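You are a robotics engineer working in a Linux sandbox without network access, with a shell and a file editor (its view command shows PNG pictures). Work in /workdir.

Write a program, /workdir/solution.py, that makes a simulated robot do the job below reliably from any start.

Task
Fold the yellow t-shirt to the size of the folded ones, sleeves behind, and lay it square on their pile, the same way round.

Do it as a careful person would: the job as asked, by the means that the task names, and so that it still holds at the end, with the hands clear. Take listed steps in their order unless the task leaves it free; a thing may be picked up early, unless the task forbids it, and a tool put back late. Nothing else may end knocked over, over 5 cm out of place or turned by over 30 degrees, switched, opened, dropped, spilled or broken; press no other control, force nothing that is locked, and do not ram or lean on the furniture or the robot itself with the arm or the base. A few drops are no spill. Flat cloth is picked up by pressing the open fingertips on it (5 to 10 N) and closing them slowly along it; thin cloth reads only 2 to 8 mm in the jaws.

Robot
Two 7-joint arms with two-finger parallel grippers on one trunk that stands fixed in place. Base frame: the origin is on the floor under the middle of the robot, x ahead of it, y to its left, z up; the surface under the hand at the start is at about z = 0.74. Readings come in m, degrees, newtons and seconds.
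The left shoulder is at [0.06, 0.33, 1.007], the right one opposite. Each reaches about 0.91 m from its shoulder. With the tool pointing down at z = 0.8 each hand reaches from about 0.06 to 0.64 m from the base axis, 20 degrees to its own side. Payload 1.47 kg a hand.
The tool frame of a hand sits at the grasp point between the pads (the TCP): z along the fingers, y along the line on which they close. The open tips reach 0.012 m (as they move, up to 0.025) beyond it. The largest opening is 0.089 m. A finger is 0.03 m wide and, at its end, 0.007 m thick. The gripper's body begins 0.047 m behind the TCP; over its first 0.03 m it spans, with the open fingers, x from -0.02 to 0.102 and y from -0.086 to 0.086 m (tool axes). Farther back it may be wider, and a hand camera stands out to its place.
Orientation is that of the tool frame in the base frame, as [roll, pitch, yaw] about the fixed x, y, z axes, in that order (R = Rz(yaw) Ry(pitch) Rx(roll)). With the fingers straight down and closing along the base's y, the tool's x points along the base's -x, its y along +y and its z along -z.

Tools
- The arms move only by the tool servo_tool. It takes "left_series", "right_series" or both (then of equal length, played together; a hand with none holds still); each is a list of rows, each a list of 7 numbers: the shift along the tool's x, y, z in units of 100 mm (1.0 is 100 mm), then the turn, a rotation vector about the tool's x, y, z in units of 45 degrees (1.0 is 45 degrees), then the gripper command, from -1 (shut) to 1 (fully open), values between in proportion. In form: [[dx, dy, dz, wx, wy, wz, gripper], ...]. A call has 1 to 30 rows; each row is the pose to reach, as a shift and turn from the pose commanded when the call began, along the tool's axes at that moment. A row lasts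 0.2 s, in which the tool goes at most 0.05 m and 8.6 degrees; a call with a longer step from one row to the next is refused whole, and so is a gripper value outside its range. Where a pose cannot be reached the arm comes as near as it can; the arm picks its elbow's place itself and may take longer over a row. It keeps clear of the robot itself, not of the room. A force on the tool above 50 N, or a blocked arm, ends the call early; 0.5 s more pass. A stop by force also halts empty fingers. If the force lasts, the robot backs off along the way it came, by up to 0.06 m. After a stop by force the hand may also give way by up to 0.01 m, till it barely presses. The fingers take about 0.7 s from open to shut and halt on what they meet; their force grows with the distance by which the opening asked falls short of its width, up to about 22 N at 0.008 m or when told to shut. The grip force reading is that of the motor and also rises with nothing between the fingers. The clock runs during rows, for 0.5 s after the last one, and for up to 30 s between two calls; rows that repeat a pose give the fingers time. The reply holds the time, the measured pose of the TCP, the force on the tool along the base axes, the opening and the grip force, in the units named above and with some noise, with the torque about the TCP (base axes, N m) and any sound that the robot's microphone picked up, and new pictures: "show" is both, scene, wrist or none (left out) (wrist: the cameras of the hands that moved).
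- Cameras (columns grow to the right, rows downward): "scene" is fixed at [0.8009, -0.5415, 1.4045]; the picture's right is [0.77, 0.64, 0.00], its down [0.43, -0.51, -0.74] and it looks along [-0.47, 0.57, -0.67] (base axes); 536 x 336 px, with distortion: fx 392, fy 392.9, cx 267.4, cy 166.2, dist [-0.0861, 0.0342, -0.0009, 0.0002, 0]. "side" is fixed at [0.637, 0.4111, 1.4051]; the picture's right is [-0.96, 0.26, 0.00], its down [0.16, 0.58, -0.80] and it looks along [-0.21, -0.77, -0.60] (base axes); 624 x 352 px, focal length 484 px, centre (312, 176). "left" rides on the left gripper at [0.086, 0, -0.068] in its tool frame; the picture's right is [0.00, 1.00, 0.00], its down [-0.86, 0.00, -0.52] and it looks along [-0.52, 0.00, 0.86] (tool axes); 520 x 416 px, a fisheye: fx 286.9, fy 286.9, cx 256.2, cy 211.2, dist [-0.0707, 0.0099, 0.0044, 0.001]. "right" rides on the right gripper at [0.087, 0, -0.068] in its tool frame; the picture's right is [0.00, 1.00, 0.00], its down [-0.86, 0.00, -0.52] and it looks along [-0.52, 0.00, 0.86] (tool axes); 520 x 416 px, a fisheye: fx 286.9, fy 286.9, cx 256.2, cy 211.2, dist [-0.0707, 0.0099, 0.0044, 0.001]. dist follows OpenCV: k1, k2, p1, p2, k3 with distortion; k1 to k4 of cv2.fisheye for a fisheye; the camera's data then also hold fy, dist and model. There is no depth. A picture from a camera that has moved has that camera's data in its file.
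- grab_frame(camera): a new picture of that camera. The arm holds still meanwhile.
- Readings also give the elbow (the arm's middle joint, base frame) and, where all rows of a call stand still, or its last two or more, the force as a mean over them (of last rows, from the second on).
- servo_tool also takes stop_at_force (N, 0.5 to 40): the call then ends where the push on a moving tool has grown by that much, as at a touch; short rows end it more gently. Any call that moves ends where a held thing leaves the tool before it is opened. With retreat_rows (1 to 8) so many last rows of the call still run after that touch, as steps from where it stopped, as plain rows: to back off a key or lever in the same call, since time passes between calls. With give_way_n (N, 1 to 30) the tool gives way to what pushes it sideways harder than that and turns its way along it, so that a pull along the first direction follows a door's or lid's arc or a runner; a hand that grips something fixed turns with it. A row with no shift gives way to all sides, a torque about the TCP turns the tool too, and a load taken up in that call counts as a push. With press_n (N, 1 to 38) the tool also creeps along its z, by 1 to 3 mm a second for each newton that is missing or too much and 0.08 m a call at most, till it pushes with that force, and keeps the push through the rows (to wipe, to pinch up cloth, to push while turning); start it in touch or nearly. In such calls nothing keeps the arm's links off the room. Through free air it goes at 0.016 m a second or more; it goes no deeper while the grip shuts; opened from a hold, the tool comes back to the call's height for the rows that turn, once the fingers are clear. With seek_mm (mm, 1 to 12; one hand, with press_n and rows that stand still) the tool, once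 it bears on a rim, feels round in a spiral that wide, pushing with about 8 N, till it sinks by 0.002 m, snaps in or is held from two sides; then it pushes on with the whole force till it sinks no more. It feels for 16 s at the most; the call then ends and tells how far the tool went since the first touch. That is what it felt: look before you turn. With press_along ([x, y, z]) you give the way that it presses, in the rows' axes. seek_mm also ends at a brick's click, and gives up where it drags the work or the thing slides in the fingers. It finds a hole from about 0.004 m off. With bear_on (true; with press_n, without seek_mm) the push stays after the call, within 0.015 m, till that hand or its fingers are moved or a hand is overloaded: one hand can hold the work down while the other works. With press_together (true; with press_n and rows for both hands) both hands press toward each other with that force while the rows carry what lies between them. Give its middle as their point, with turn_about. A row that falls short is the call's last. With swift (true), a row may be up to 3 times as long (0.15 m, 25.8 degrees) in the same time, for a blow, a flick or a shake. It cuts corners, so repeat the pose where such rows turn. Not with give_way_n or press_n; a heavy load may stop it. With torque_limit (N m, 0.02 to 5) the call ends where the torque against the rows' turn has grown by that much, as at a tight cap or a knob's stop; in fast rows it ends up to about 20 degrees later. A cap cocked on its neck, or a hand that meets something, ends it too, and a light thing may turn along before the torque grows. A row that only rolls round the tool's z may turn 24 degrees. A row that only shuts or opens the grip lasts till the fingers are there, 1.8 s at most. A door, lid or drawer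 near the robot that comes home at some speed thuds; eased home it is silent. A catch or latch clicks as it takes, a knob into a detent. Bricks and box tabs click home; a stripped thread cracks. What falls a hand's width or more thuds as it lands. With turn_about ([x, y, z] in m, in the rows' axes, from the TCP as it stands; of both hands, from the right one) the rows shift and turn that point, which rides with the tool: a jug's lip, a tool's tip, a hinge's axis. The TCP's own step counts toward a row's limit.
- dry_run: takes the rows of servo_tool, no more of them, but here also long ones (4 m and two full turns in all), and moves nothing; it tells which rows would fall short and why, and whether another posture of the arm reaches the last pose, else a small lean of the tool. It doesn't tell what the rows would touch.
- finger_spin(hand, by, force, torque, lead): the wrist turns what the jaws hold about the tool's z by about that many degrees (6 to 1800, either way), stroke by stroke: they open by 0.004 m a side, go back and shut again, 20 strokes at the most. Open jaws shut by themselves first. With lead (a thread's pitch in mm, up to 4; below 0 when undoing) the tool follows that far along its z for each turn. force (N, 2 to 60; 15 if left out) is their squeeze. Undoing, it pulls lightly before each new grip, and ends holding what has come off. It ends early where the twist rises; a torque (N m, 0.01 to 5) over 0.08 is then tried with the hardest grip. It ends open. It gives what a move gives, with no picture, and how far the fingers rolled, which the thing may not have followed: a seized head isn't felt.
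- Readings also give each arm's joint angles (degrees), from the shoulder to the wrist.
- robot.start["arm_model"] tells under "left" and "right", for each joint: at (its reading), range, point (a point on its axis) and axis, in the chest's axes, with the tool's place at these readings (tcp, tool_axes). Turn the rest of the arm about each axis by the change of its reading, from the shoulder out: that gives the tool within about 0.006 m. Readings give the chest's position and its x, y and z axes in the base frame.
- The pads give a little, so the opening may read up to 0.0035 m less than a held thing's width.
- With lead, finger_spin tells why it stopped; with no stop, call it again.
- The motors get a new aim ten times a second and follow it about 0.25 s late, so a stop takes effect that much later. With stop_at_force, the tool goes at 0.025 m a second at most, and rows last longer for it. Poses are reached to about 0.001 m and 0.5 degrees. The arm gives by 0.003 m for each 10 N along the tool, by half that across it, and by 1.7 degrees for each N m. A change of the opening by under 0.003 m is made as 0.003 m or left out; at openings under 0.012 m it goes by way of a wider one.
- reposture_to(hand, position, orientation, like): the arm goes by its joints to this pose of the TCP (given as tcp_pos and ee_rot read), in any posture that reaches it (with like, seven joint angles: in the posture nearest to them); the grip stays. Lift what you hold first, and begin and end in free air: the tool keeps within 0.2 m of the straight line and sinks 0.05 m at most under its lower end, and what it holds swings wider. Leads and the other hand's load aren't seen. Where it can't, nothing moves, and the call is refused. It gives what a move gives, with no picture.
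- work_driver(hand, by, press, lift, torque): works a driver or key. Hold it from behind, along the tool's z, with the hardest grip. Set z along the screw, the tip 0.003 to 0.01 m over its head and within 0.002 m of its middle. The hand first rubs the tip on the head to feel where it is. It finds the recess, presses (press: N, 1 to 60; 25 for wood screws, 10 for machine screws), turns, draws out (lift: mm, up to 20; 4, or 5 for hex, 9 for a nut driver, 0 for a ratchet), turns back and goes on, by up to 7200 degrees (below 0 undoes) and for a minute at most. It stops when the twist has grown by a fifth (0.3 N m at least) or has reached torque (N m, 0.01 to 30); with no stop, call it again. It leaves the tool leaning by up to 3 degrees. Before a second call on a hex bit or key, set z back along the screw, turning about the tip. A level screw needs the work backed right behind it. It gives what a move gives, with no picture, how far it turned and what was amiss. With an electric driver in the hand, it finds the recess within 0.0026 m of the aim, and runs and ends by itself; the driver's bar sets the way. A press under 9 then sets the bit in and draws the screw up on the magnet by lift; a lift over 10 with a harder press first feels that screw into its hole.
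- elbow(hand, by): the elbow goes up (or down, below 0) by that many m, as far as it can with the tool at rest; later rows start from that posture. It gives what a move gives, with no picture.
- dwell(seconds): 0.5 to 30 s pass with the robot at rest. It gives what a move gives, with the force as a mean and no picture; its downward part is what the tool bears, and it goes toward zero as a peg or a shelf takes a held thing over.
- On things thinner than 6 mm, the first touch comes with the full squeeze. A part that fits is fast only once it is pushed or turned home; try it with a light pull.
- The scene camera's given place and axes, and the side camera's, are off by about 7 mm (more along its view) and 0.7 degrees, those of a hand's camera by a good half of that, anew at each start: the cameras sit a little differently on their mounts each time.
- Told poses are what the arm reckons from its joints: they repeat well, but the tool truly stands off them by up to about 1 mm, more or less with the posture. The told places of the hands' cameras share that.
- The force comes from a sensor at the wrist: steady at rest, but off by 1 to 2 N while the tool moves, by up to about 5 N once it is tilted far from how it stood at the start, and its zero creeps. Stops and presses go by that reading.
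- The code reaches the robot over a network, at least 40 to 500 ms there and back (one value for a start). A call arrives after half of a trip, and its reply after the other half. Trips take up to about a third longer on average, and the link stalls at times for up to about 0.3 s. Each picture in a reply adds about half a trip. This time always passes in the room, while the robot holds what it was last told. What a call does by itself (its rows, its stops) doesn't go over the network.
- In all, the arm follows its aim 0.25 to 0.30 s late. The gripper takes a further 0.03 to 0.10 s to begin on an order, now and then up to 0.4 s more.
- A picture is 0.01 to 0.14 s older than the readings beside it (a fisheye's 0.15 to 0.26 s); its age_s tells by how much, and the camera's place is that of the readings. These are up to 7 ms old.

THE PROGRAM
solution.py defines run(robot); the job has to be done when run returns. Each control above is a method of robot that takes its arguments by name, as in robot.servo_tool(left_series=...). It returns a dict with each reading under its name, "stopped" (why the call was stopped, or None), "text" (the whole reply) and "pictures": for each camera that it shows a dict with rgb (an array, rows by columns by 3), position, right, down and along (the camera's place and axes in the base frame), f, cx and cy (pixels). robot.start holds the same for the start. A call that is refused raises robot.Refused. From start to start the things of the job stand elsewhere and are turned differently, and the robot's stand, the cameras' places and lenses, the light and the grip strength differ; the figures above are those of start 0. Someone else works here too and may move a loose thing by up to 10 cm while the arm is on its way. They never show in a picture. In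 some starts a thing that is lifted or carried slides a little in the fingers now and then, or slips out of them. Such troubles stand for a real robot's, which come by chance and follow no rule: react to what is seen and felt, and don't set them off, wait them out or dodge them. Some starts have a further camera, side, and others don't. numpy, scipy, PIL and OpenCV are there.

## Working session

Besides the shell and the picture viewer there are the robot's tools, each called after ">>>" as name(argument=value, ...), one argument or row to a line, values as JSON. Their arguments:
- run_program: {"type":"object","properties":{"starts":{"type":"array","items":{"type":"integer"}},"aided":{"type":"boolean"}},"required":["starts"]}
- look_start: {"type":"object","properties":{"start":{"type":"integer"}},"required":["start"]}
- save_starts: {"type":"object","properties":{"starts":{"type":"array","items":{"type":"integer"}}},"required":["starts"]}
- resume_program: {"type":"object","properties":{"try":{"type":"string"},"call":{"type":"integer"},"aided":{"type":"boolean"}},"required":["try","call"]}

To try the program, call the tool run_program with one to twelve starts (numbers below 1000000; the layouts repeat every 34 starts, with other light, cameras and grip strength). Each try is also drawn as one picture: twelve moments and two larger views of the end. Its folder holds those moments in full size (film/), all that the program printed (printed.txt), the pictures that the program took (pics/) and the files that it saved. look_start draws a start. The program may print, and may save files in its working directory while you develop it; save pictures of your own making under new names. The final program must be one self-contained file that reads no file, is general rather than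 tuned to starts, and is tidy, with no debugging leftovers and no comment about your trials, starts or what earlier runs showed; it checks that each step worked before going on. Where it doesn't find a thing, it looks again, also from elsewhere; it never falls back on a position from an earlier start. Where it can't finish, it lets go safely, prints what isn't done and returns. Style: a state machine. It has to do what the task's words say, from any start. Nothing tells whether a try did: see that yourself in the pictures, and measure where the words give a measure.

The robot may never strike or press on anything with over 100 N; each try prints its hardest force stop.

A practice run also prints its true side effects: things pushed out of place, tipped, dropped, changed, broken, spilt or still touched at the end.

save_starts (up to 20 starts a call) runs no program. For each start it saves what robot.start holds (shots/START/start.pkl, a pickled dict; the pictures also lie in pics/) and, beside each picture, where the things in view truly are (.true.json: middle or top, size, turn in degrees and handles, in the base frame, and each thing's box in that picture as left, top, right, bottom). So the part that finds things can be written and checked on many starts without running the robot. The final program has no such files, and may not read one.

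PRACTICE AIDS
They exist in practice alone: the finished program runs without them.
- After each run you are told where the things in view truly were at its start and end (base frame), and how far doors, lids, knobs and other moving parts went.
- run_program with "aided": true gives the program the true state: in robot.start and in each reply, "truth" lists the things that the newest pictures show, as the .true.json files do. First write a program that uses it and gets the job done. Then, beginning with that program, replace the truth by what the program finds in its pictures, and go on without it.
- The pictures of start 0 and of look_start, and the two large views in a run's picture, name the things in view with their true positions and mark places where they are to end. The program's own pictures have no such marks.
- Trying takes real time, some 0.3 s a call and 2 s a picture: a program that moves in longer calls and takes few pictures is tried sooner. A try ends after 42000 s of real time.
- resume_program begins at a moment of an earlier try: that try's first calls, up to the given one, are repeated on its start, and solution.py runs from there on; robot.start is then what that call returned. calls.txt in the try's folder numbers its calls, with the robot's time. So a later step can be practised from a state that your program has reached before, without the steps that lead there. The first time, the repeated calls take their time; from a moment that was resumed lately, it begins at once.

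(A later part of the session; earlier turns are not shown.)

>>> run_program(
  starts=[0,6,27,33,23,14,20,30,26,1,17,31],
  aided=true,
)

```text
start 0: the program ran to its end; ended at 28 s after 12 calls; force stops 0; side effects: none; picture: runs/007_start0/film.png
truly, at the start (base frame, m): yellow t-shirt middle [0.635, -0.174, 0.766], its own corners (two of the hem, then the upper outer ends) [[0.653, -0.18, 0.741], [0.618, -0.123, 0.741], [0.596, -0.088, 0.745], [0.703, -0.246, 0.741]], the middle of its top edge [0.633, -0.059, 0.741], 24% lying open; folded teal t-shirt middle [0.679, 0.262, 0.792], turned -59.0 degrees
truly, at the end (base frame, m): yellow t-shirt middle [0.635, -0.174, 0.766], its own corners (two of the hem, then the upper outer ends) [[0.653, -0.18, 0.741], [0.618, -0.123, 0.741], [0.596, -0.088, 0.745], [0.703, -0.246, 0.741]], the middle of its top edge [0.633, -0.059, 0.741], 24% lying open

start 6: the program ran to its end; ended at 30 s after 12 calls; force stops 0; side effects: none; picture: runs/007_start6/film.png
truly, at the start (base frame, m): yellow t-shirt middle [0.614, -0.045, 0.766], its own corners (two of the hem, then the upper outer ends) [[0.63, -0.056, 0.741], [0.611, 0.008, 0.741], [0.598, 0.048, 0.745], [0.66, -0.133, 0.741]], the middle of its top edge [0.642, 0.066, 0.741], 24% lying open; folded teal t-shirt middle [0.58, 0.321, 0.792], turned -105.0 degrees; folded cream t-shirt middle [0.577, 0.316, 0.771], turned -104.0 degrees; folded blue t-shirt middle [0.582, 0.311, 0.75], turned -107.0 degrees
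truly, at the end (base frame, m): yellow t-shirt middle [0.614, -0.045, 0.766], its own corners (two of the hem, then the upper outer ends) [[0.63, -0.056, 0.741], [0.611, 0.008, 0.741], [0.598, 0.048, 0.745], [0.66, -0.133, 0.741]], the middle of its top edge [0.642, 0.066, 0.741], 24% lying open

start 27: the program ran to its end; ended at 31 s after 12 calls; force stops 0; side effects: none; picture: runs/007_start27/film.png
truly, at the start (base frame, m): yellow t-shirt middle [0.608, -0.149, 0.766], its own corners (two of the hem, then the upper outer ends) [[0.623, -0.161, 0.741], [0.611, -0.095, 0.741], [0.603, -0.054, 0.745], [0.645, -0.24, 0.741]], the middle of its top edge [0.648, -0.041, 0.741], 24% lying open; folded teal t-shirt middle [0.57, 0.205, 0.792], turned -59.0 degrees; folded cream t-shirt middle [0.568, 0.2, 0.771], turned -57.0 degrees; folded blue t-shirt middle [0.577, 0.199, 0.75], turned -60.0 degrees; caddy stopper middle [0.58, -0.61, 0.75], turned -90.0 degrees
truly, at the end (base frame, m): yellow t-shirt middle [0.608, -0.149, 0.766], its own corners (two of the hem, then the upper outer ends) [[0.623, -0.161, 0.741], [0.611, -0.095, 0.741], [0.603, -0.054, 0.745], [0.645, -0.24, 0.741]], the middle of its top edge [0.648, -0.041, 0.741], 24% lying open; folded teal t-shirt middle [0.57, 0.205, 0.792], turned -59.0 degrees; folded cream t-shirt middle [0.568, 0.2, 0.771], turned -57.0 degrees

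start 33: the program ran to its end; ended at 205 s after 82 calls; force stops 1, the hardest at 59 N; side effects: none; picture: runs/007_start33/film.png
truly, at the start (base frame, m): yellow t-shirt middle [0.55, 0.085, 0.766], its own corners (two of the hem, then the upper outer ends) [[0.564, 0.072, 0.741], [0.556, 0.138, 0.741], [0.55, 0.18, 0.745], [0.581, -0.008, 0.741]], the middle of its top edge [0.596, 0.191, 0.741], 24% lying open; folded teal t-shirt middle [0.668, 0.39, 0.792], turned -91.0 degrees; caddy stopper middle [0.53, -0.46, 0.75], turned -90.0 degrees; folded cream t-shirt middle [0.668, 0.39, 0.771], turned -90.0 degrees; folded blue t-shirt middle [0.673, 0.382, 0.75], turned -93.0 degrees; porcelain jug middle [0.426, -0.537, 0.774], turned -130.0 degrees
truly, at the end (base frame, m): yellow t-shirt middle [0.566, -0.005, 0.744], its own corners (two of the hem, then the upper outer ends) [[0.35, -0.16, 0.744], [0.346, 0.155, 0.751], [0.71, 0.14, 0.754], [0.664, -0.172, 0.741]], the middle of its top edge [0.768, -0.003, 0.742], 93% lying open; porcelain jug middle [0.426, -0.537, 0.774], turned -130.0 degrees; small tea caddy middle [0.42, -0.625, 0.77], turned -90.0 degrees

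start 23: the program ran to its end; ended at 123 s after 52 calls; force stops 0; side effects: none; picture: runs/007_start23/film.png
truly, at the start (base frame, m): yellow t-shirt middle [0.497, 0.008, 0.766], its own corners (two of the hem, then the upper outer ends) [[0.512, -0.004, 0.741], [0.495, 0.061, 0.741], [0.484, 0.102, 0.745], [0.54, -0.081, 0.741]], the middle of its top edge [0.528, 0.118, 0.741], 24% lying open; folded teal t-shirt middle [0.555, 0.325, 0.792], turned -64.0 degrees; folded cream t-shirt middle [0.554, 0.32, 0.771], turned -63.0 degrees; folded blue t-shirt middle [0.562, 0.318, 0.75], turned -66.0 degrees; caddy stopper middle [0.48, -0.51, 0.75], turned -90.0 degrees
truly, at the end (base frame, m): yellow t-shirt middle [0.395, -0.04, 0.746], its own corners (two of the hem, then the upper outer ends) [[0.291, -0.302, 0.761], [0.463, -0.075, 0.743], [0.31, 0.201, 0.742], [0.593, -0.148, 0.75]], the middle of its top edge [0.512, 0.088, 0.744], 66% lying open

start 14: the program ran to its end; ended at 201 s after 82 calls; force stops 2, the hardest at 66 N; side effects: none; picture: runs/007_start14/film.png
truly, at the start (base frame, m): yellow t-shirt middle [0.458, -0.028, 0.766], its own corners (two of the hem, then the upper outer ends) [[0.474, -0.038, 0.741], [0.452, 0.025, 0.741], [0.438, 0.065, 0.745], [0.508, -0.113, 0.741]], the middle of its top edge [0.481, 0.084, 0.741], 24% lying open; folded teal t-shirt middle [0.405, 0.321, 0.792], turned -96.0 degrees; folded cream t-shirt middle [0.404, 0.317, 0.771], turned -95.0 degrees; folded blue t-shirt middle [0.409, 0.309, 0.75], turned -98.0 degrees; caddy stopper middle [0.43, -0.56, 0.75], turned -90.0 degrees; bamboo tongs middle [0.53, -0.61, 0.748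], turned -102.0 degrees; leaflet middle [0.739, -0.565, 0.873], turned -90.0 degrees; small tea cup middle [0.435, -0.64, 0.758], turned -90.0 degrees
truly, at the end (base frame, m): yellow t-shirt middle [0.53, -0.038, 0.744], its own corners (two of the hem, then the upper outer ends) [[0.307, -0.197, 0.749], [0.312, 0.108, 0.745], [0.667, 0.122, 0.758], [0.626, -0.22, 0.741]], the middle of its top edge [0.732, -0.033, 0.742], 94% lying open; folded teal t-shirt middle [0.405, 0.321, 0.792], turned -96.0 degrees; folded cream t-shirt middle [0.404, 0.317, 0.771], turned -95.0 degrees; folded blue t-shirt middle [0.409, 0.309, 0.75], turned -98.0 degrees

start 20: the program ran to its end; ended at 222 s after 97 calls; force stops 1, the hardest at 53 N; side effects: none; picture: runs/007_start20/film.png
truly, at the start (base frame, m): yellow t-shirt middle [0.504, -0.101, 0.766], its own corners (two of the hem, then the upper outer ends) [[0.519, -0.113, 0.741], [0.502, -0.048, 0.741], [0.49, -0.007, 0.745], [0.548, -0.19, 0.741]], the middle of its top edge [0.534, 0.01, 0.741], 24% lying open; folded teal t-shirt middle [0.428, 0.285, 0.792], turned -77.0 degrees; folded cream t-shirt middle [0.428, 0.289, 0.771], turned -76.0 degrees; folded blue t-shirt middle [0.436, 0.286, 0.75], turned -79.0 degrees; caddy stopper middle [0.43, -0.66, 0.75], turned -90.0 degrees
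truly, at the end (base frame, m): yellow t-shirt middle [0.522, -0.054, 0.745], its own corners (two of the hem, then the upper outer ends) [[0.302, -0.216, 0.742], [0.293, 0.09, 0.751], [0.66, 0.093, 0.756], [0.608, -0.215, 0.741]], the middle of its top edge [0.722, -0.048, 0.742], 91% lying open; folded teal t-shirt middle [0.416, 0.28, 0.792], turned -82.0 degrees; folded cream t-shirt middle [0.42, 0.286, 0.771], turned -80.0 degrees

start 30: the program ran to its end; ended at 25 s after 12 calls; force stops 0; side effects: none; picture: runs/007_start30/film.png
truly, at the start (base frame, m): yellow t-shirt middle [0.655, -0.3, 0.766], its own corners (two of the hem, then the upper outer ends) [[0.672, -0.308, 0.741], [0.645, -0.247, 0.741], [0.627, -0.209, 0.745], [0.713, -0.38, 0.741]], the middle of its top edge [0.667, -0.185, 0.741], 24% lying open; folded teal t-shirt middle [0.519, 0.107, 0.792], turned -114.0 degrees; folded cream t-shirt middle [0.516, 0.109, 0.771], turned -112.0 degrees; folded blue t-shirt middle [0.519, 0.104, 0.75], turned -115.0 degrees
truly, at the end (base frame, m): yellow t-shirt middle [0.655, -0.3, 0.766], its own corners (two of the hem, then the upper outer ends) [[0.672, -0.308, 0.741], [0.645, -0.247, 0.741], [0.627, -0.209, 0.745], [0.713, -0.38, 0.741]], the middle of its top edge [0.667, -0.185, 0.741], 24% lying open; folded teal t-shirt middle [0.519, 0.107, 0.792], turned -114.0 degrees; folded cream t-shirt middle [0.516, 0.109, 0.771], turned -112.0 degrees

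start 26: the program ran to its end; ended at 29 s after 12 calls; force stops 0; side effects: none; picture: runs/007_start26/film.png
truly, at the start (base frame, m): yellow t-shirt middle [0.653, -0.248, 0.766], its own corners (two of the hem, then the upper outer ends) [[0.67, -0.255, 0.741], [0.64, -0.196, 0.741], [0.621, -0.158, 0.745], [0.714, -0.325, 0.741]], the middle of its top edge [0.66, -0.133, 0.741], 24% lying open; folded teal t-shirt middle [0.602, 0.14, 0.792], turned -94.0 degrees; folded cream t-shirt middle [0.6, 0.138, 0.771], turned -93.0 degrees; folded blue t-shirt middle [0.606, 0.13, 0.75], turned -96.0 degrees
truly, at the end (base frame, m): yellow t-shirt middle [0.653, -0.248, 0.766], its own corners (two of the hem, then the upper outer ends) [[0.67, -0.255, 0.741], [0.64, -0.196, 0.741], [0.621, -0.158, 0.745], [0.714, -0.325, 0.741]], the middle of its top edge [0.66, -0.133, 0.741], 24% lying open; folded teal t-shirt middle [0.602, 0.14, 0.792], turned -94.0 degrees

start 1: the program ran to its end; ended at 210 s after 88 calls; force stops 0; side effects: none; picture: runs/007_start1/film.png
truly, at the start (base frame, m): yellow t-shirt middle [0.471, -0.211, 0.766], its own corners (two of the hem, then the upper outer ends) [[0.488, -0.219, 0.741], [0.459, -0.159, 0.741], [0.441, -0.121, 0.745], [0.53, -0.29, 0.741]], the middle of its top edge [0.481, -0.096, 0.741], 24% lying open; folded teal t-shirt middle [0.505, 0.253, 0.792], turned -72.0 degrees; folded cream t-shirt middle [0.504, 0.252, 0.771], turned -71.0 degrees; folded blue t-shirt middle [0.512, 0.251, 0.75], turned -73.0 degrees; caddy stopper middle [0.43, -0.66, 0.75], turned -90.0 degrees
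truly, at the end (base frame, m): yellow t-shirt middle [0.527, -0.102, 0.744], its own corners (two of the hem, then the upper outer ends) [[0.31, -0.266, 0.756], [0.312, 0.036, 0.743], [0.618, 0.052, 0.741], [0.667, -0.252, 0.758]], the middle of its top edge [0.726, -0.094, 0.742], 91% lying open

start 17: the program ran to its end; ended at 162 s after 77 calls; force stops 0; side effects: none; picture: runs/007_start17/film.png
truly, at the start (base frame, m): yellow t-shirt middle [0.479, 0.076, 0.766], its own corners (two of the hem, then the upper outer ends) [[0.497, 0.068, 0.741], [0.466, 0.127, 0.741], [0.445, 0.164, 0.745], [0.542, -0.001, 0.741]], the middle of its top edge [0.484, 0.19, 0.741], 24% lying open; folded teal t-shirt middle [0.518, 0.372, 0.792], turned -88.0 degrees; folded cream t-shirt middle [0.519, 0.374, 0.771], turned -86.0 degrees; folded blue t-shirt middle [0.525, 0.367, 0.75], turned -89.0 degrees; caddy stopper middle [0.43, -0.46, 0.75], turned -90.0 degrees; bamboo tongs middle [0.53, -0.51, 0.748], turned -102.0 degrees
truly, at the end (base frame, m): yellow t-shirt middle [0.538, 0.014, 0.744], its own corners (two of the hem, then the upper outer ends) [[0.32, -0.152, 0.743], [0.308, 0.154, 0.752], [0.674, 0.163, 0.754], [0.662, -0.202, 0.75]], the middle of its top edge [0.734, 0.028, 0.742], 91% lying open; porcelain jug middle [0.326, -0.537, 0.774], turned -130.0 degrees; small tea caddy middle [0.32, -0.625, 0.77], turned -90.0 degrees; small tea cup middle [0.435, -0.54, 0.758], turned -90.0 degrees; caddy stopper middle [0.43, -0.46, 0.75], turned -90.0 degrees; small tea cup middle [0.42, -0.625, 0.758], turned -90.0 degrees

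start 31: the program ran to its end; ended at 154 s after 89 calls; force stops 0; side effects: none; picture: runs/007_start31/film.png
truly, at the start (base frame, m): yellow t-shirt middle [0.526, -0.309, 0.766], its own corners (two of the hem, then the upper outer ends) [[0.544, -0.312, 0.741], [0.498, -0.263, 0.741], [0.469, -0.233, 0.745], [0.607, -0.366, 0.741]], the middle of its top edge [0.499, -0.197, 0.741], 24% lying open; folded teal t-shirt middle [0.48, 0.188, 0.792], turned -98.0 degrees; folded cream t-shirt middle [0.478, 0.183, 0.771], turned -97.0 degrees; folded blue t-shirt middle [0.483, 0.175, 0.75], turned -99.0 degrees; caddy stopper middle [0.43, -0.76, 0.75], turned -90.0 degrees
truly, at the end (base frame, m): yellow t-shirt middle [0.509, -0.17, 0.745], its own corners (two of the hem, then the upper outer ends) [[0.634, -0.415, 0.743], [0.335, -0.365, 0.76], [0.326, -0.072, 0.741], [0.693, -0.099, 0.741]], the middle of its top edge [0.535, 0.032, 0.742], 93% lying open
```

```bash
cd /workdir; cut -c1-260 runs/007_start0/log.txt | tail -22; for s in 33 23 14 20 1 17 31; do echo == $s; grep -E "^(assess|taut|TROUBLE|MOVED|side|strip|packet|result|TIME|Trace|pile|edge)|stopped in|out of reach" runs/007_start$s/log.txt | grep -v "force on the tool changed" | cut -c1-250; done
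```

```text
{'later': [{'hem_inset': 0.01, 'hem_depth': 0.022, 'hem_width': 0.04, 'hem_meet': 0, 'hem_tilt': 4, 'hem_skew': 0, 'lay': 'straight', 'relax': 0.005}, {'hem_inset': 0.01, 'hem_depth': 0.022, 'hem_width': 0.04, 'hem_meet': 0, 'hem_tilt': 4, 'hem_skew': 0, 'lay'
STATE survey
#1 [3.7|10] l(0.270,0.500,1.130) w88.7 F(0.2,-0.2,0.2) r(0.379,-0.265,1.076) w88.7 F(-0.1,0.0,-0.2)
#2 [7.3|16] l(0.270,0.500,1.130) w88.7 F(0.1,-0.4,0.2) r(0.270,-0.500,1.131) w88.7 F(-0.1,-0.4,-0.3)
#3 [9.0|22] l(0.445,0.319,1.196) w88.7 F(0.2,0.0,0.0) r(0.444,-0.318,1.196) w88.7 F(-0.1,0.0,-0.2)
#4 [10.6|29] l(0.444,0.150,1.195) w88.7 F(0.1,0.1,0.3) r(0.445,-0.150,1.195) w88.7 F(-0.5,-0.3,-0.4)
TROUBLE survey: the shirt or the pile is not in view
STATE survey
#5 [13.4|36] l(0.270,0.499,1.130) w88.7 F(0.0,-0.3,-0.1) r(0.445,-0.151,1.195) w88.7 F(0.0,-0.2,-0.1)
#6 [14.9|41] l(0.271,0.499,1.130) w88.7 F(0.0,-0.2,0.0) r(0.270,-0.500,1.130) w88.7 F(-0.1,0.0,0.2)
#7 [17.4|50] l(0.445,0.321,1.195) w88.7 F(-0.1,-0.1,0.1) r(0.445,-0.320,1.195) w88.7 F(0.2,-0.4,0.0)
#8 [19.1|60] l(0.443,0.149,1.195) w88.7 F(0.1,0.0,0.1) r(0.444,-0.150,1.196) w88.7 F(0.1,-0.2,-0.3)
TROUBLE survey: the shirt or the pile is not in view
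STATE survey
#9 [21.9|70] l(0.271,0.499,1.130) w88.7 F(0.0,-0.2,0.0) r(0.445,-0.151,1.196) w88.7 F(-0.2,-0.2,-0.2)
#10 [23.6|76] l(0.271,0.499,1.130) w88.7 F(-0.2,-0.1,-0.1) r(0.270,-0.500,1.130) w88.7 F(-0.1,-0.1,0.1)
#11 [26.1|88] l(0.444,0.322,1.195) w88.7 F(0.1,0.0,0.2) r(0.445,-0.320,1.195) w88.7 F(0.1,-0.1,0.0)
#12 [27.8|95] l(0.444,0.149,1.196) w88.7 F(0.0,0.0,0.1) r(0.443,-0.150,1.196) w88.7 F(0.0,-0.1,0.1)
TROUBLE survey: the shirt or the pile is not in view
The shirt is not folded on the pile: the step survey did not work.
== 33
pile [0.6681 0.3891] -0.5 [0.2176 0.1833] 0.7957
edge 0.31999999999999995
assess fit 0.2 [0.632 0.107] 171 print False hem None area 0.0343
taut 0.284
assess fit 0.41 [ 0.651 -0.019] 167 print True hem (array([ 0.647, -0.013]), -192) area 0.0897
taut 0.3
assess fit 0.59 [ 0.358 -0.018] 7 print False hem (array([ 0.358, -0.018]), 7) area 0.1369
taut 0.307
assess fit 0.59 [0.345 0.017] 0 print False hem (array([ 0.347, -0.   ]), 1) area 0.1237
TROUBLE lay_by_hem: the pinch caught too little cloth
assess fit 0.59 [0.344 0.016] 1 print False hem (array([0.356, 0.003]), 1) area 0.1242
taut 0.304
assess fit 0.56 [0.368 0.019] -1 print False hem (array([0.349, 0.004]), 1) area 0.1385
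#59 [146.0|3088] l(0.342,0.147,0.764) w45.2 F(-2.8,-2.7,1.1) r(0.372,-0.143,0.767) w3.9 F(0.5,-0.2,4.3) stops so far: 1, the hardest at 59 N stopped in row 4 (left hand): the force on the tool passed its limit at 59 N (the readings are from after the
TROUBLE lay_by_hem: stopped in row 4 (left hand): the force on the tool passed its limit at 59 N (the readings are from after the stop); the commanded pose is now the measured one
assess fit 0.56 [0.348 0.019] 1 print False hem (array([ 0.34, -0.  ]), 6) area 0.1386
taut 0.326
assess fit 0.55 [0.377 0.016] -4 print False hem (array([0.352, 0.003]), -1) area 0.1401
taut 0.309
assess fit 0.55 [0.37  0.017] -4 print False hem (array([0.348, 0.003]), -1) area 0.14
== 23
pile [0.5591 0.324 ] 26.0 [0.219  0.1844] 0.7898
edge 0.27199999999999996
assess fit 0.2 [0.579 0.045] -181 print False hem None area 0.0337
taut 0.29
assess fit 0.5 [ 0.62  -0.088] 158 print True hem (array([ 0.615, -0.077]), -202) area 0.1021
taut 0.31
assess fit 0.62 [ 0.312 -0.027] 0 print False hem (array([ 0.289, -0.035]), 0) area 0.138
#33 [74.3|1677] l(0.291,0.107,0.882) w0.0 F(0.0,0.4,0.2) r(0.295,-0.181,0.883) w2.9 F(-0.1,0.0,-0.2) stopped in row 4 (left hand): the held thing left the tool; the commanded pose is now the measured one
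TROUBLE lay_by_hem: stopped in row 4 (left hand): the held thing left the tool; the commanded pose is now the measured one
assess fit 0.34 [ 0.825 -0.016] 183 print False hem None area 0.0455
taut 0.496
assess fit 0.56 [ 0.21  -0.179] 40 print False hem (array([ 0.21 , -0.179]), 40) area 0.0981
TROUBLE lay_by_hem: a corner of the hem is not there
assess fit 0.57 [ 0.21  -0.179] 39 print False hem (array([ 0.21 , -0.179]), 39) area 0.0983
TROUBLE lay_by_hem: a corner of the hem is not there
assess fit 0.57 [ 0.211 -0.178] 39 print False hem (array([ 0.211, -0.178]), 39) area 0.0983
TROUBLE lay_by_hem: a corner of the hem is not there
assess fit 0.57 [ 0.21  -0.179] 39 print False hem (array([ 0.21 , -0.179]), 39) area 0.0983
TROUBLE lay_by_hem: a corner of the hem is not there
assess fit 0.57 [ 0.211 -0.178] 39 print False hem (array([ 0.211, -0.178]), 39) area 0.0982
TROUBLE lay_by_hem: a corner of the hem is not there
assess fit 0.56 [ 0.21 -0.18] 40 print False hem (array([ 0.21, -0.18]), 40) area 0.0982
== 14
pile [0.4082 0.322 ] -5.9 [0.2208 0.1843] 0.8009
edge 0.21599999999999997
assess fit 0.2 [0.538 0.018] -178 print False hem None area 0.0354
taut 0.29
assess fit 0.48 [ 0.279 -0.013] -4 print True hem (array([ 0.623, -0.072]), -203) area 0.106
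taut 0.322
assess fit 0.56 [ 0.324 -0.022] -1 print False hem (array([ 0.297, -0.041]), 1) area 0.1388
taut 0.335
assess fit 0.63 [ 0.339 -0.031] -1 print False hem (array([ 0.339, -0.031]), -1) area 0.139
taut 0.328
assess fit 0.57 [ 0.344 -0.02 ] -3 print False hem (array([ 0.31 , -0.041]), 2) area 0.1459
taut 0.329
assess fit 0.56 [ 0.34  -0.023] -2 print False hem (array([ 0.309, -0.048]), 2) area 0.1439
#63 [158.1|3318] l(0.308,0.109,0.767) w27.0 F(0.0,0.2,1.2) r(0.320,-0.196,0.767) w4.2 F(0.1,0.1,1.7) stops so far: 1, the hardest at 55 N stopped in row 4 (left hand): the force on the tool passed its limit at 55 N (the readings are from after the st
TROUBLE lay_by_hem: stopped in row 4 (left hand): the force on the tool passed its limit at 55 N (the readings are from after the stop); the commanded pose is now the measured one
assess fit 0.55 [ 0.335 -0.022] -2 print False hem (array([ 0.304, -0.048]), 2) area 0.1455
taut 0.334
assess fit 0.54 [ 0.339 -0.011] -2 print False hem (array([ 0.307, -0.039]), 2) area 0.145
#80 [195.8|3918] l(0.314,0.121,0.766) w2.3 F(-0.3,-0.4,2.8) r(0.320,-0.189,0.767) w3.0 F(-0.4,-0.6,2.5) stops so far: 2, the hardest at 66 N stopped in row 4 (right hand): the force on the tool passed its limit at 66 N (the readings are from after th
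TROUBLE lay_by_hem: stopped in row 4 (right hand): the force on the tool passed its limit at 66 N (the readings are from after the stop); the commanded pose is now the measured one
assess fit 0.54 [ 0.336 -0.011] -2 print False hem (array([ 0.304, -0.038]), 0) area 0.1453
== 20
pile [0.428  0.2846] 13.2 [0.2184 0.1839] 0.794
edge 0.22399999999999992
assess fit 0.2 [ 0.759 -0.278] -238 print False hem None area 0.0343
taut 0.279
assess fit 0.38 [ 0.428 -0.166] 80 print True hem None area 0.0825
taut 0.46
#23 [65.3|1669] l(0.360,0.174,0.822) w3.6 F(-3.2,-1.1,7.4) r(0.344,-0.279,0.798) w4.8 F(-0.2,0.6,-0.1) stops so far: 1, the hardest at 53 N stopped in row 17 (left hand): the force on the tool passed its limit at 53 N (the readings are from after the
TROUBLE spread: stopped in row 17 (left hand): the force on the tool passed its limit at 53 N (the readings are from after the stop); the commanded pose is now the measured one
assess fit 0.31 [ 0.244 -0.174] 35 print True hem (array([ 0.442, -0.22 ]), -239) area 0.0767
TROUBLE lay_by_hem: the pinch caught too little cloth
assess fit 0.33 [ 0.244 -0.17 ] 36 print True hem (array([ 0.43 , -0.214]), -239) area 0.0763
taut 0.31
assess fit 0.68 [ 0.323 -0.038] 1 print False hem (array([ 0.322, -0.047]), 0) area 0.1236
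taut 0.312
assess fit 0.53 [ 0.291 -0.049] 1 print False hem (array([ 0.303, -0.05 ]), -2) area 0.1181
taut 0.309
assess fit 0.54 [ 0.323 -0.066] 9 print False hem (array([ 0.307, -0.051]), -2) area 0.1362
taut 0.321
assess fit 0.55 [ 0.322 -0.068] 11 print False hem (array([ 0.299, -0.058]), 3) area 0.1363
taut 0.313
assess fit 0.54 [ 0.306 -0.034] -1 print False hem (array([ 0.305, -0.047]), -1) area 0.1187
taut 0.307
assess fit 0.55 [ 0.33  -0.043] -1 print False hem (array([ 0.301, -0.059]), 0) area 0.1374
== 1
pile [0.5024 0.2536] 18.8 [0.2187 0.1832] 0.7955
edge 0.21999999999999992
assess fit 0.2 [ 0.751 -0.339] -228 print False hem None area 0.0345
taut 0.273
assess fit 0.38 [ 0.211 -0.101] 8 print True hem (array([ 0.601, -0.137]), -198) area 0.0886
taut 0.31
assess fit 0.64 [ 0.323 -0.109] 3 print False hem (array([ 0.307, -0.109]), -2) area 0.1299
taut 0.297
assess fit 0.57 [ 0.309 -0.101] 3 print False hem (array([ 0.315, -0.099]), 0) area 0.1115
taut 0.322
assess fit 0.53 [ 0.33  -0.102] -1 print False hem (array([ 0.308, -0.087]), -3) area 0.1358
taut 0.315
assess fit 0.53 [ 0.333 -0.121] 11 print False hem (array([ 0.313, -0.102]), -1) area 0.1353
taut 0.314
assess fit 0.49 [ 0.298 -0.08 ] -1 print False hem (array([ 0.303, -0.093]), -2) area 0.117
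taut 0.315
assess fit 0.54 [ 0.329 -0.125] 11 print False hem (array([ 0.307, -0.099]), 0) area 0.1375
taut 0.32
assess fit 0.54 [ 0.336 -0.125] 10 print False hem (array([ 0.31 , -0.106]), 0) area 0.138
== 17
pile [0.5173 0.3741] 2.8 [0.2191 0.1848] 0.7918
edge 0.22399999999999992
assess fit 0.2 [ 0.495 -0.031] -297 print False hem None area 0.034
taut 0.285
assess fit 0.38 [ 0.409 -0.22 ] 78 print True hem (array([ 0.611, -0.001]), -193) area 0.0878
TROUBLE lay_by_hem: the pinch caught too little cloth
assess fit 0.43 [ 0.618 -0.002] 163 print True hem (array([0.613, 0.   ]), -194) area 0.0887
TROUBLE lay_by_hem: the pinch caught too little cloth
assess fit 0.43 [ 0.623 -0.004] 163 print True hem (array([ 0.617, -0.001]), -194) area 0.0907
taut 0.319
assess fit 0.65 [0.318 0.012] 4 print False hem (array([ 0.295, -0.004]), 5) area 0.1373
#46 [93.1|1872] l(0.275,0.131,0.771) w13.2 F(1.0,0.6,3.2) r(0.304,-0.143,0.768) w13.2 F(0.7,0.1,0.0) right hand out of reach, approached as far as the arm can: row 3 (row 3: the arm would meet the robot's body; short by 0.006 m and 0.0 degrees)
taut 0.326
assess fit 0.65 [0.345 0.014] -3 print False hem (array([0.318, 0.012]), -2) area 0.1383
#55 [117.1|2269] l(0.313,0.154,0.768) w1.5 F(0.9,-0.2,1.6) r(0.307,-0.137,0.769) w2.9 F(0.7,0.0,1.4) left hand out of reach, approached as far as the arm can: row 4 (row 4: the arm would meet the robot's body; short by 0.004 m and 0.0 degrees) right 
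TROUBLE lay_by_hem: the pinch caught too little cloth
assess fit 0.62 [0.35  0.011] -4 print False hem (array([0.319, 0.003]), -2) area 0.1414
taut 0.324
assess fit 0.58 [0.338 0.032] -3 print False hem (array([0.309, 0.015]), 0) area 0.1419
#72 [146.8|2941] l(0.302,0.163,0.768) w13.6 F(0.4,0.2,0.6) r(0.307,-0.138,0.768) w13.6 F(0.3,0.1,0.1) right hand out of reach, approached as far as the arm can: row 3 (row 3: the arm would meet the robot's body; short by 0.003 m and 0.0 degrees)
taut 0.342
assess fit 0.61 [ 0.332 -0.007] 6 print False hem (array([0.318, 0.004]), 2) area 0.1362
== 31
pile [0.4807 0.185 ] -7.3 [0.2189 0.1837] 0.7971
edge 0.21999999999999992
assess fit 0.2 [ 0.579 -0.235] -152 print False hem None area 0.0343
taut 0.262
assess fit 0.5 [ 0.616 -0.266] 156 print True hem (array([ 0.615, -0.254]), -203) area 0.1051
TROUBLE lay_by_hem: the pinch caught too little cloth
assess fit 0.45 [ 0.422 -0.423] 86 print True hem (array([ 0.61, -0.25]), -203) area 0.1037
TROUBLE lay_by_hem: the pinch caught too little cloth
assess fit 0.44 [ 0.425 -0.424] 87 print True hem (array([ 0.601, -0.246]), -205) area 0.1019
TROUBLE lay_by_hem: the pinch caught too little cloth
assess fit 0.44 [ 0.429 -0.424] 89 print True hem (array([ 0.593, -0.242]), -208) area 0.1002
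TROUBLE lay_by_hem: the pinch caught too little cloth
assess fit 0.44 [ 0.433 -0.425] 90 print True hem (array([ 0.587, -0.241]), -208) area 0.0979
taut 0.315
assess fit 0.72 [ 0.313 -0.201] -1 print False hem (array([ 0.3  , -0.215]), -3) area 0.1404
taut 0.318
assess fit 0.57 [ 0.496 -0.366] 85 print False hem (array([ 0.483, -0.386]), 82) area 0.1395
TROUBLE lay_by_hem: the arms cannot take the shirt up by these corners
assess fit 0.57 [ 0.497 -0.366] 85 print False hem (array([ 0.48 , -0.385]), 82) area 0.1398
```

```bash
cd /workdir; ls; wc -l *.py tools/*
```

```text
__pycache__
core.py
dev.py
exp.py
job.py
lib.py
pics
runs
shots
solution.py
start0
tools
v
vision.py
  224 core.py
   38 dev.py
  106 exp.py
  520 job.py
   82 lib.py
   19 solution.py
  259 vision.py
   23 tools/geo.py
  101 tools/mock.py
    1 tools/mockall.sh
   57 tools/shapes.pkl
   15 tools/sheet.py
    8 tools/tops.py
   20 tools/vtest.py
 1473 total
```

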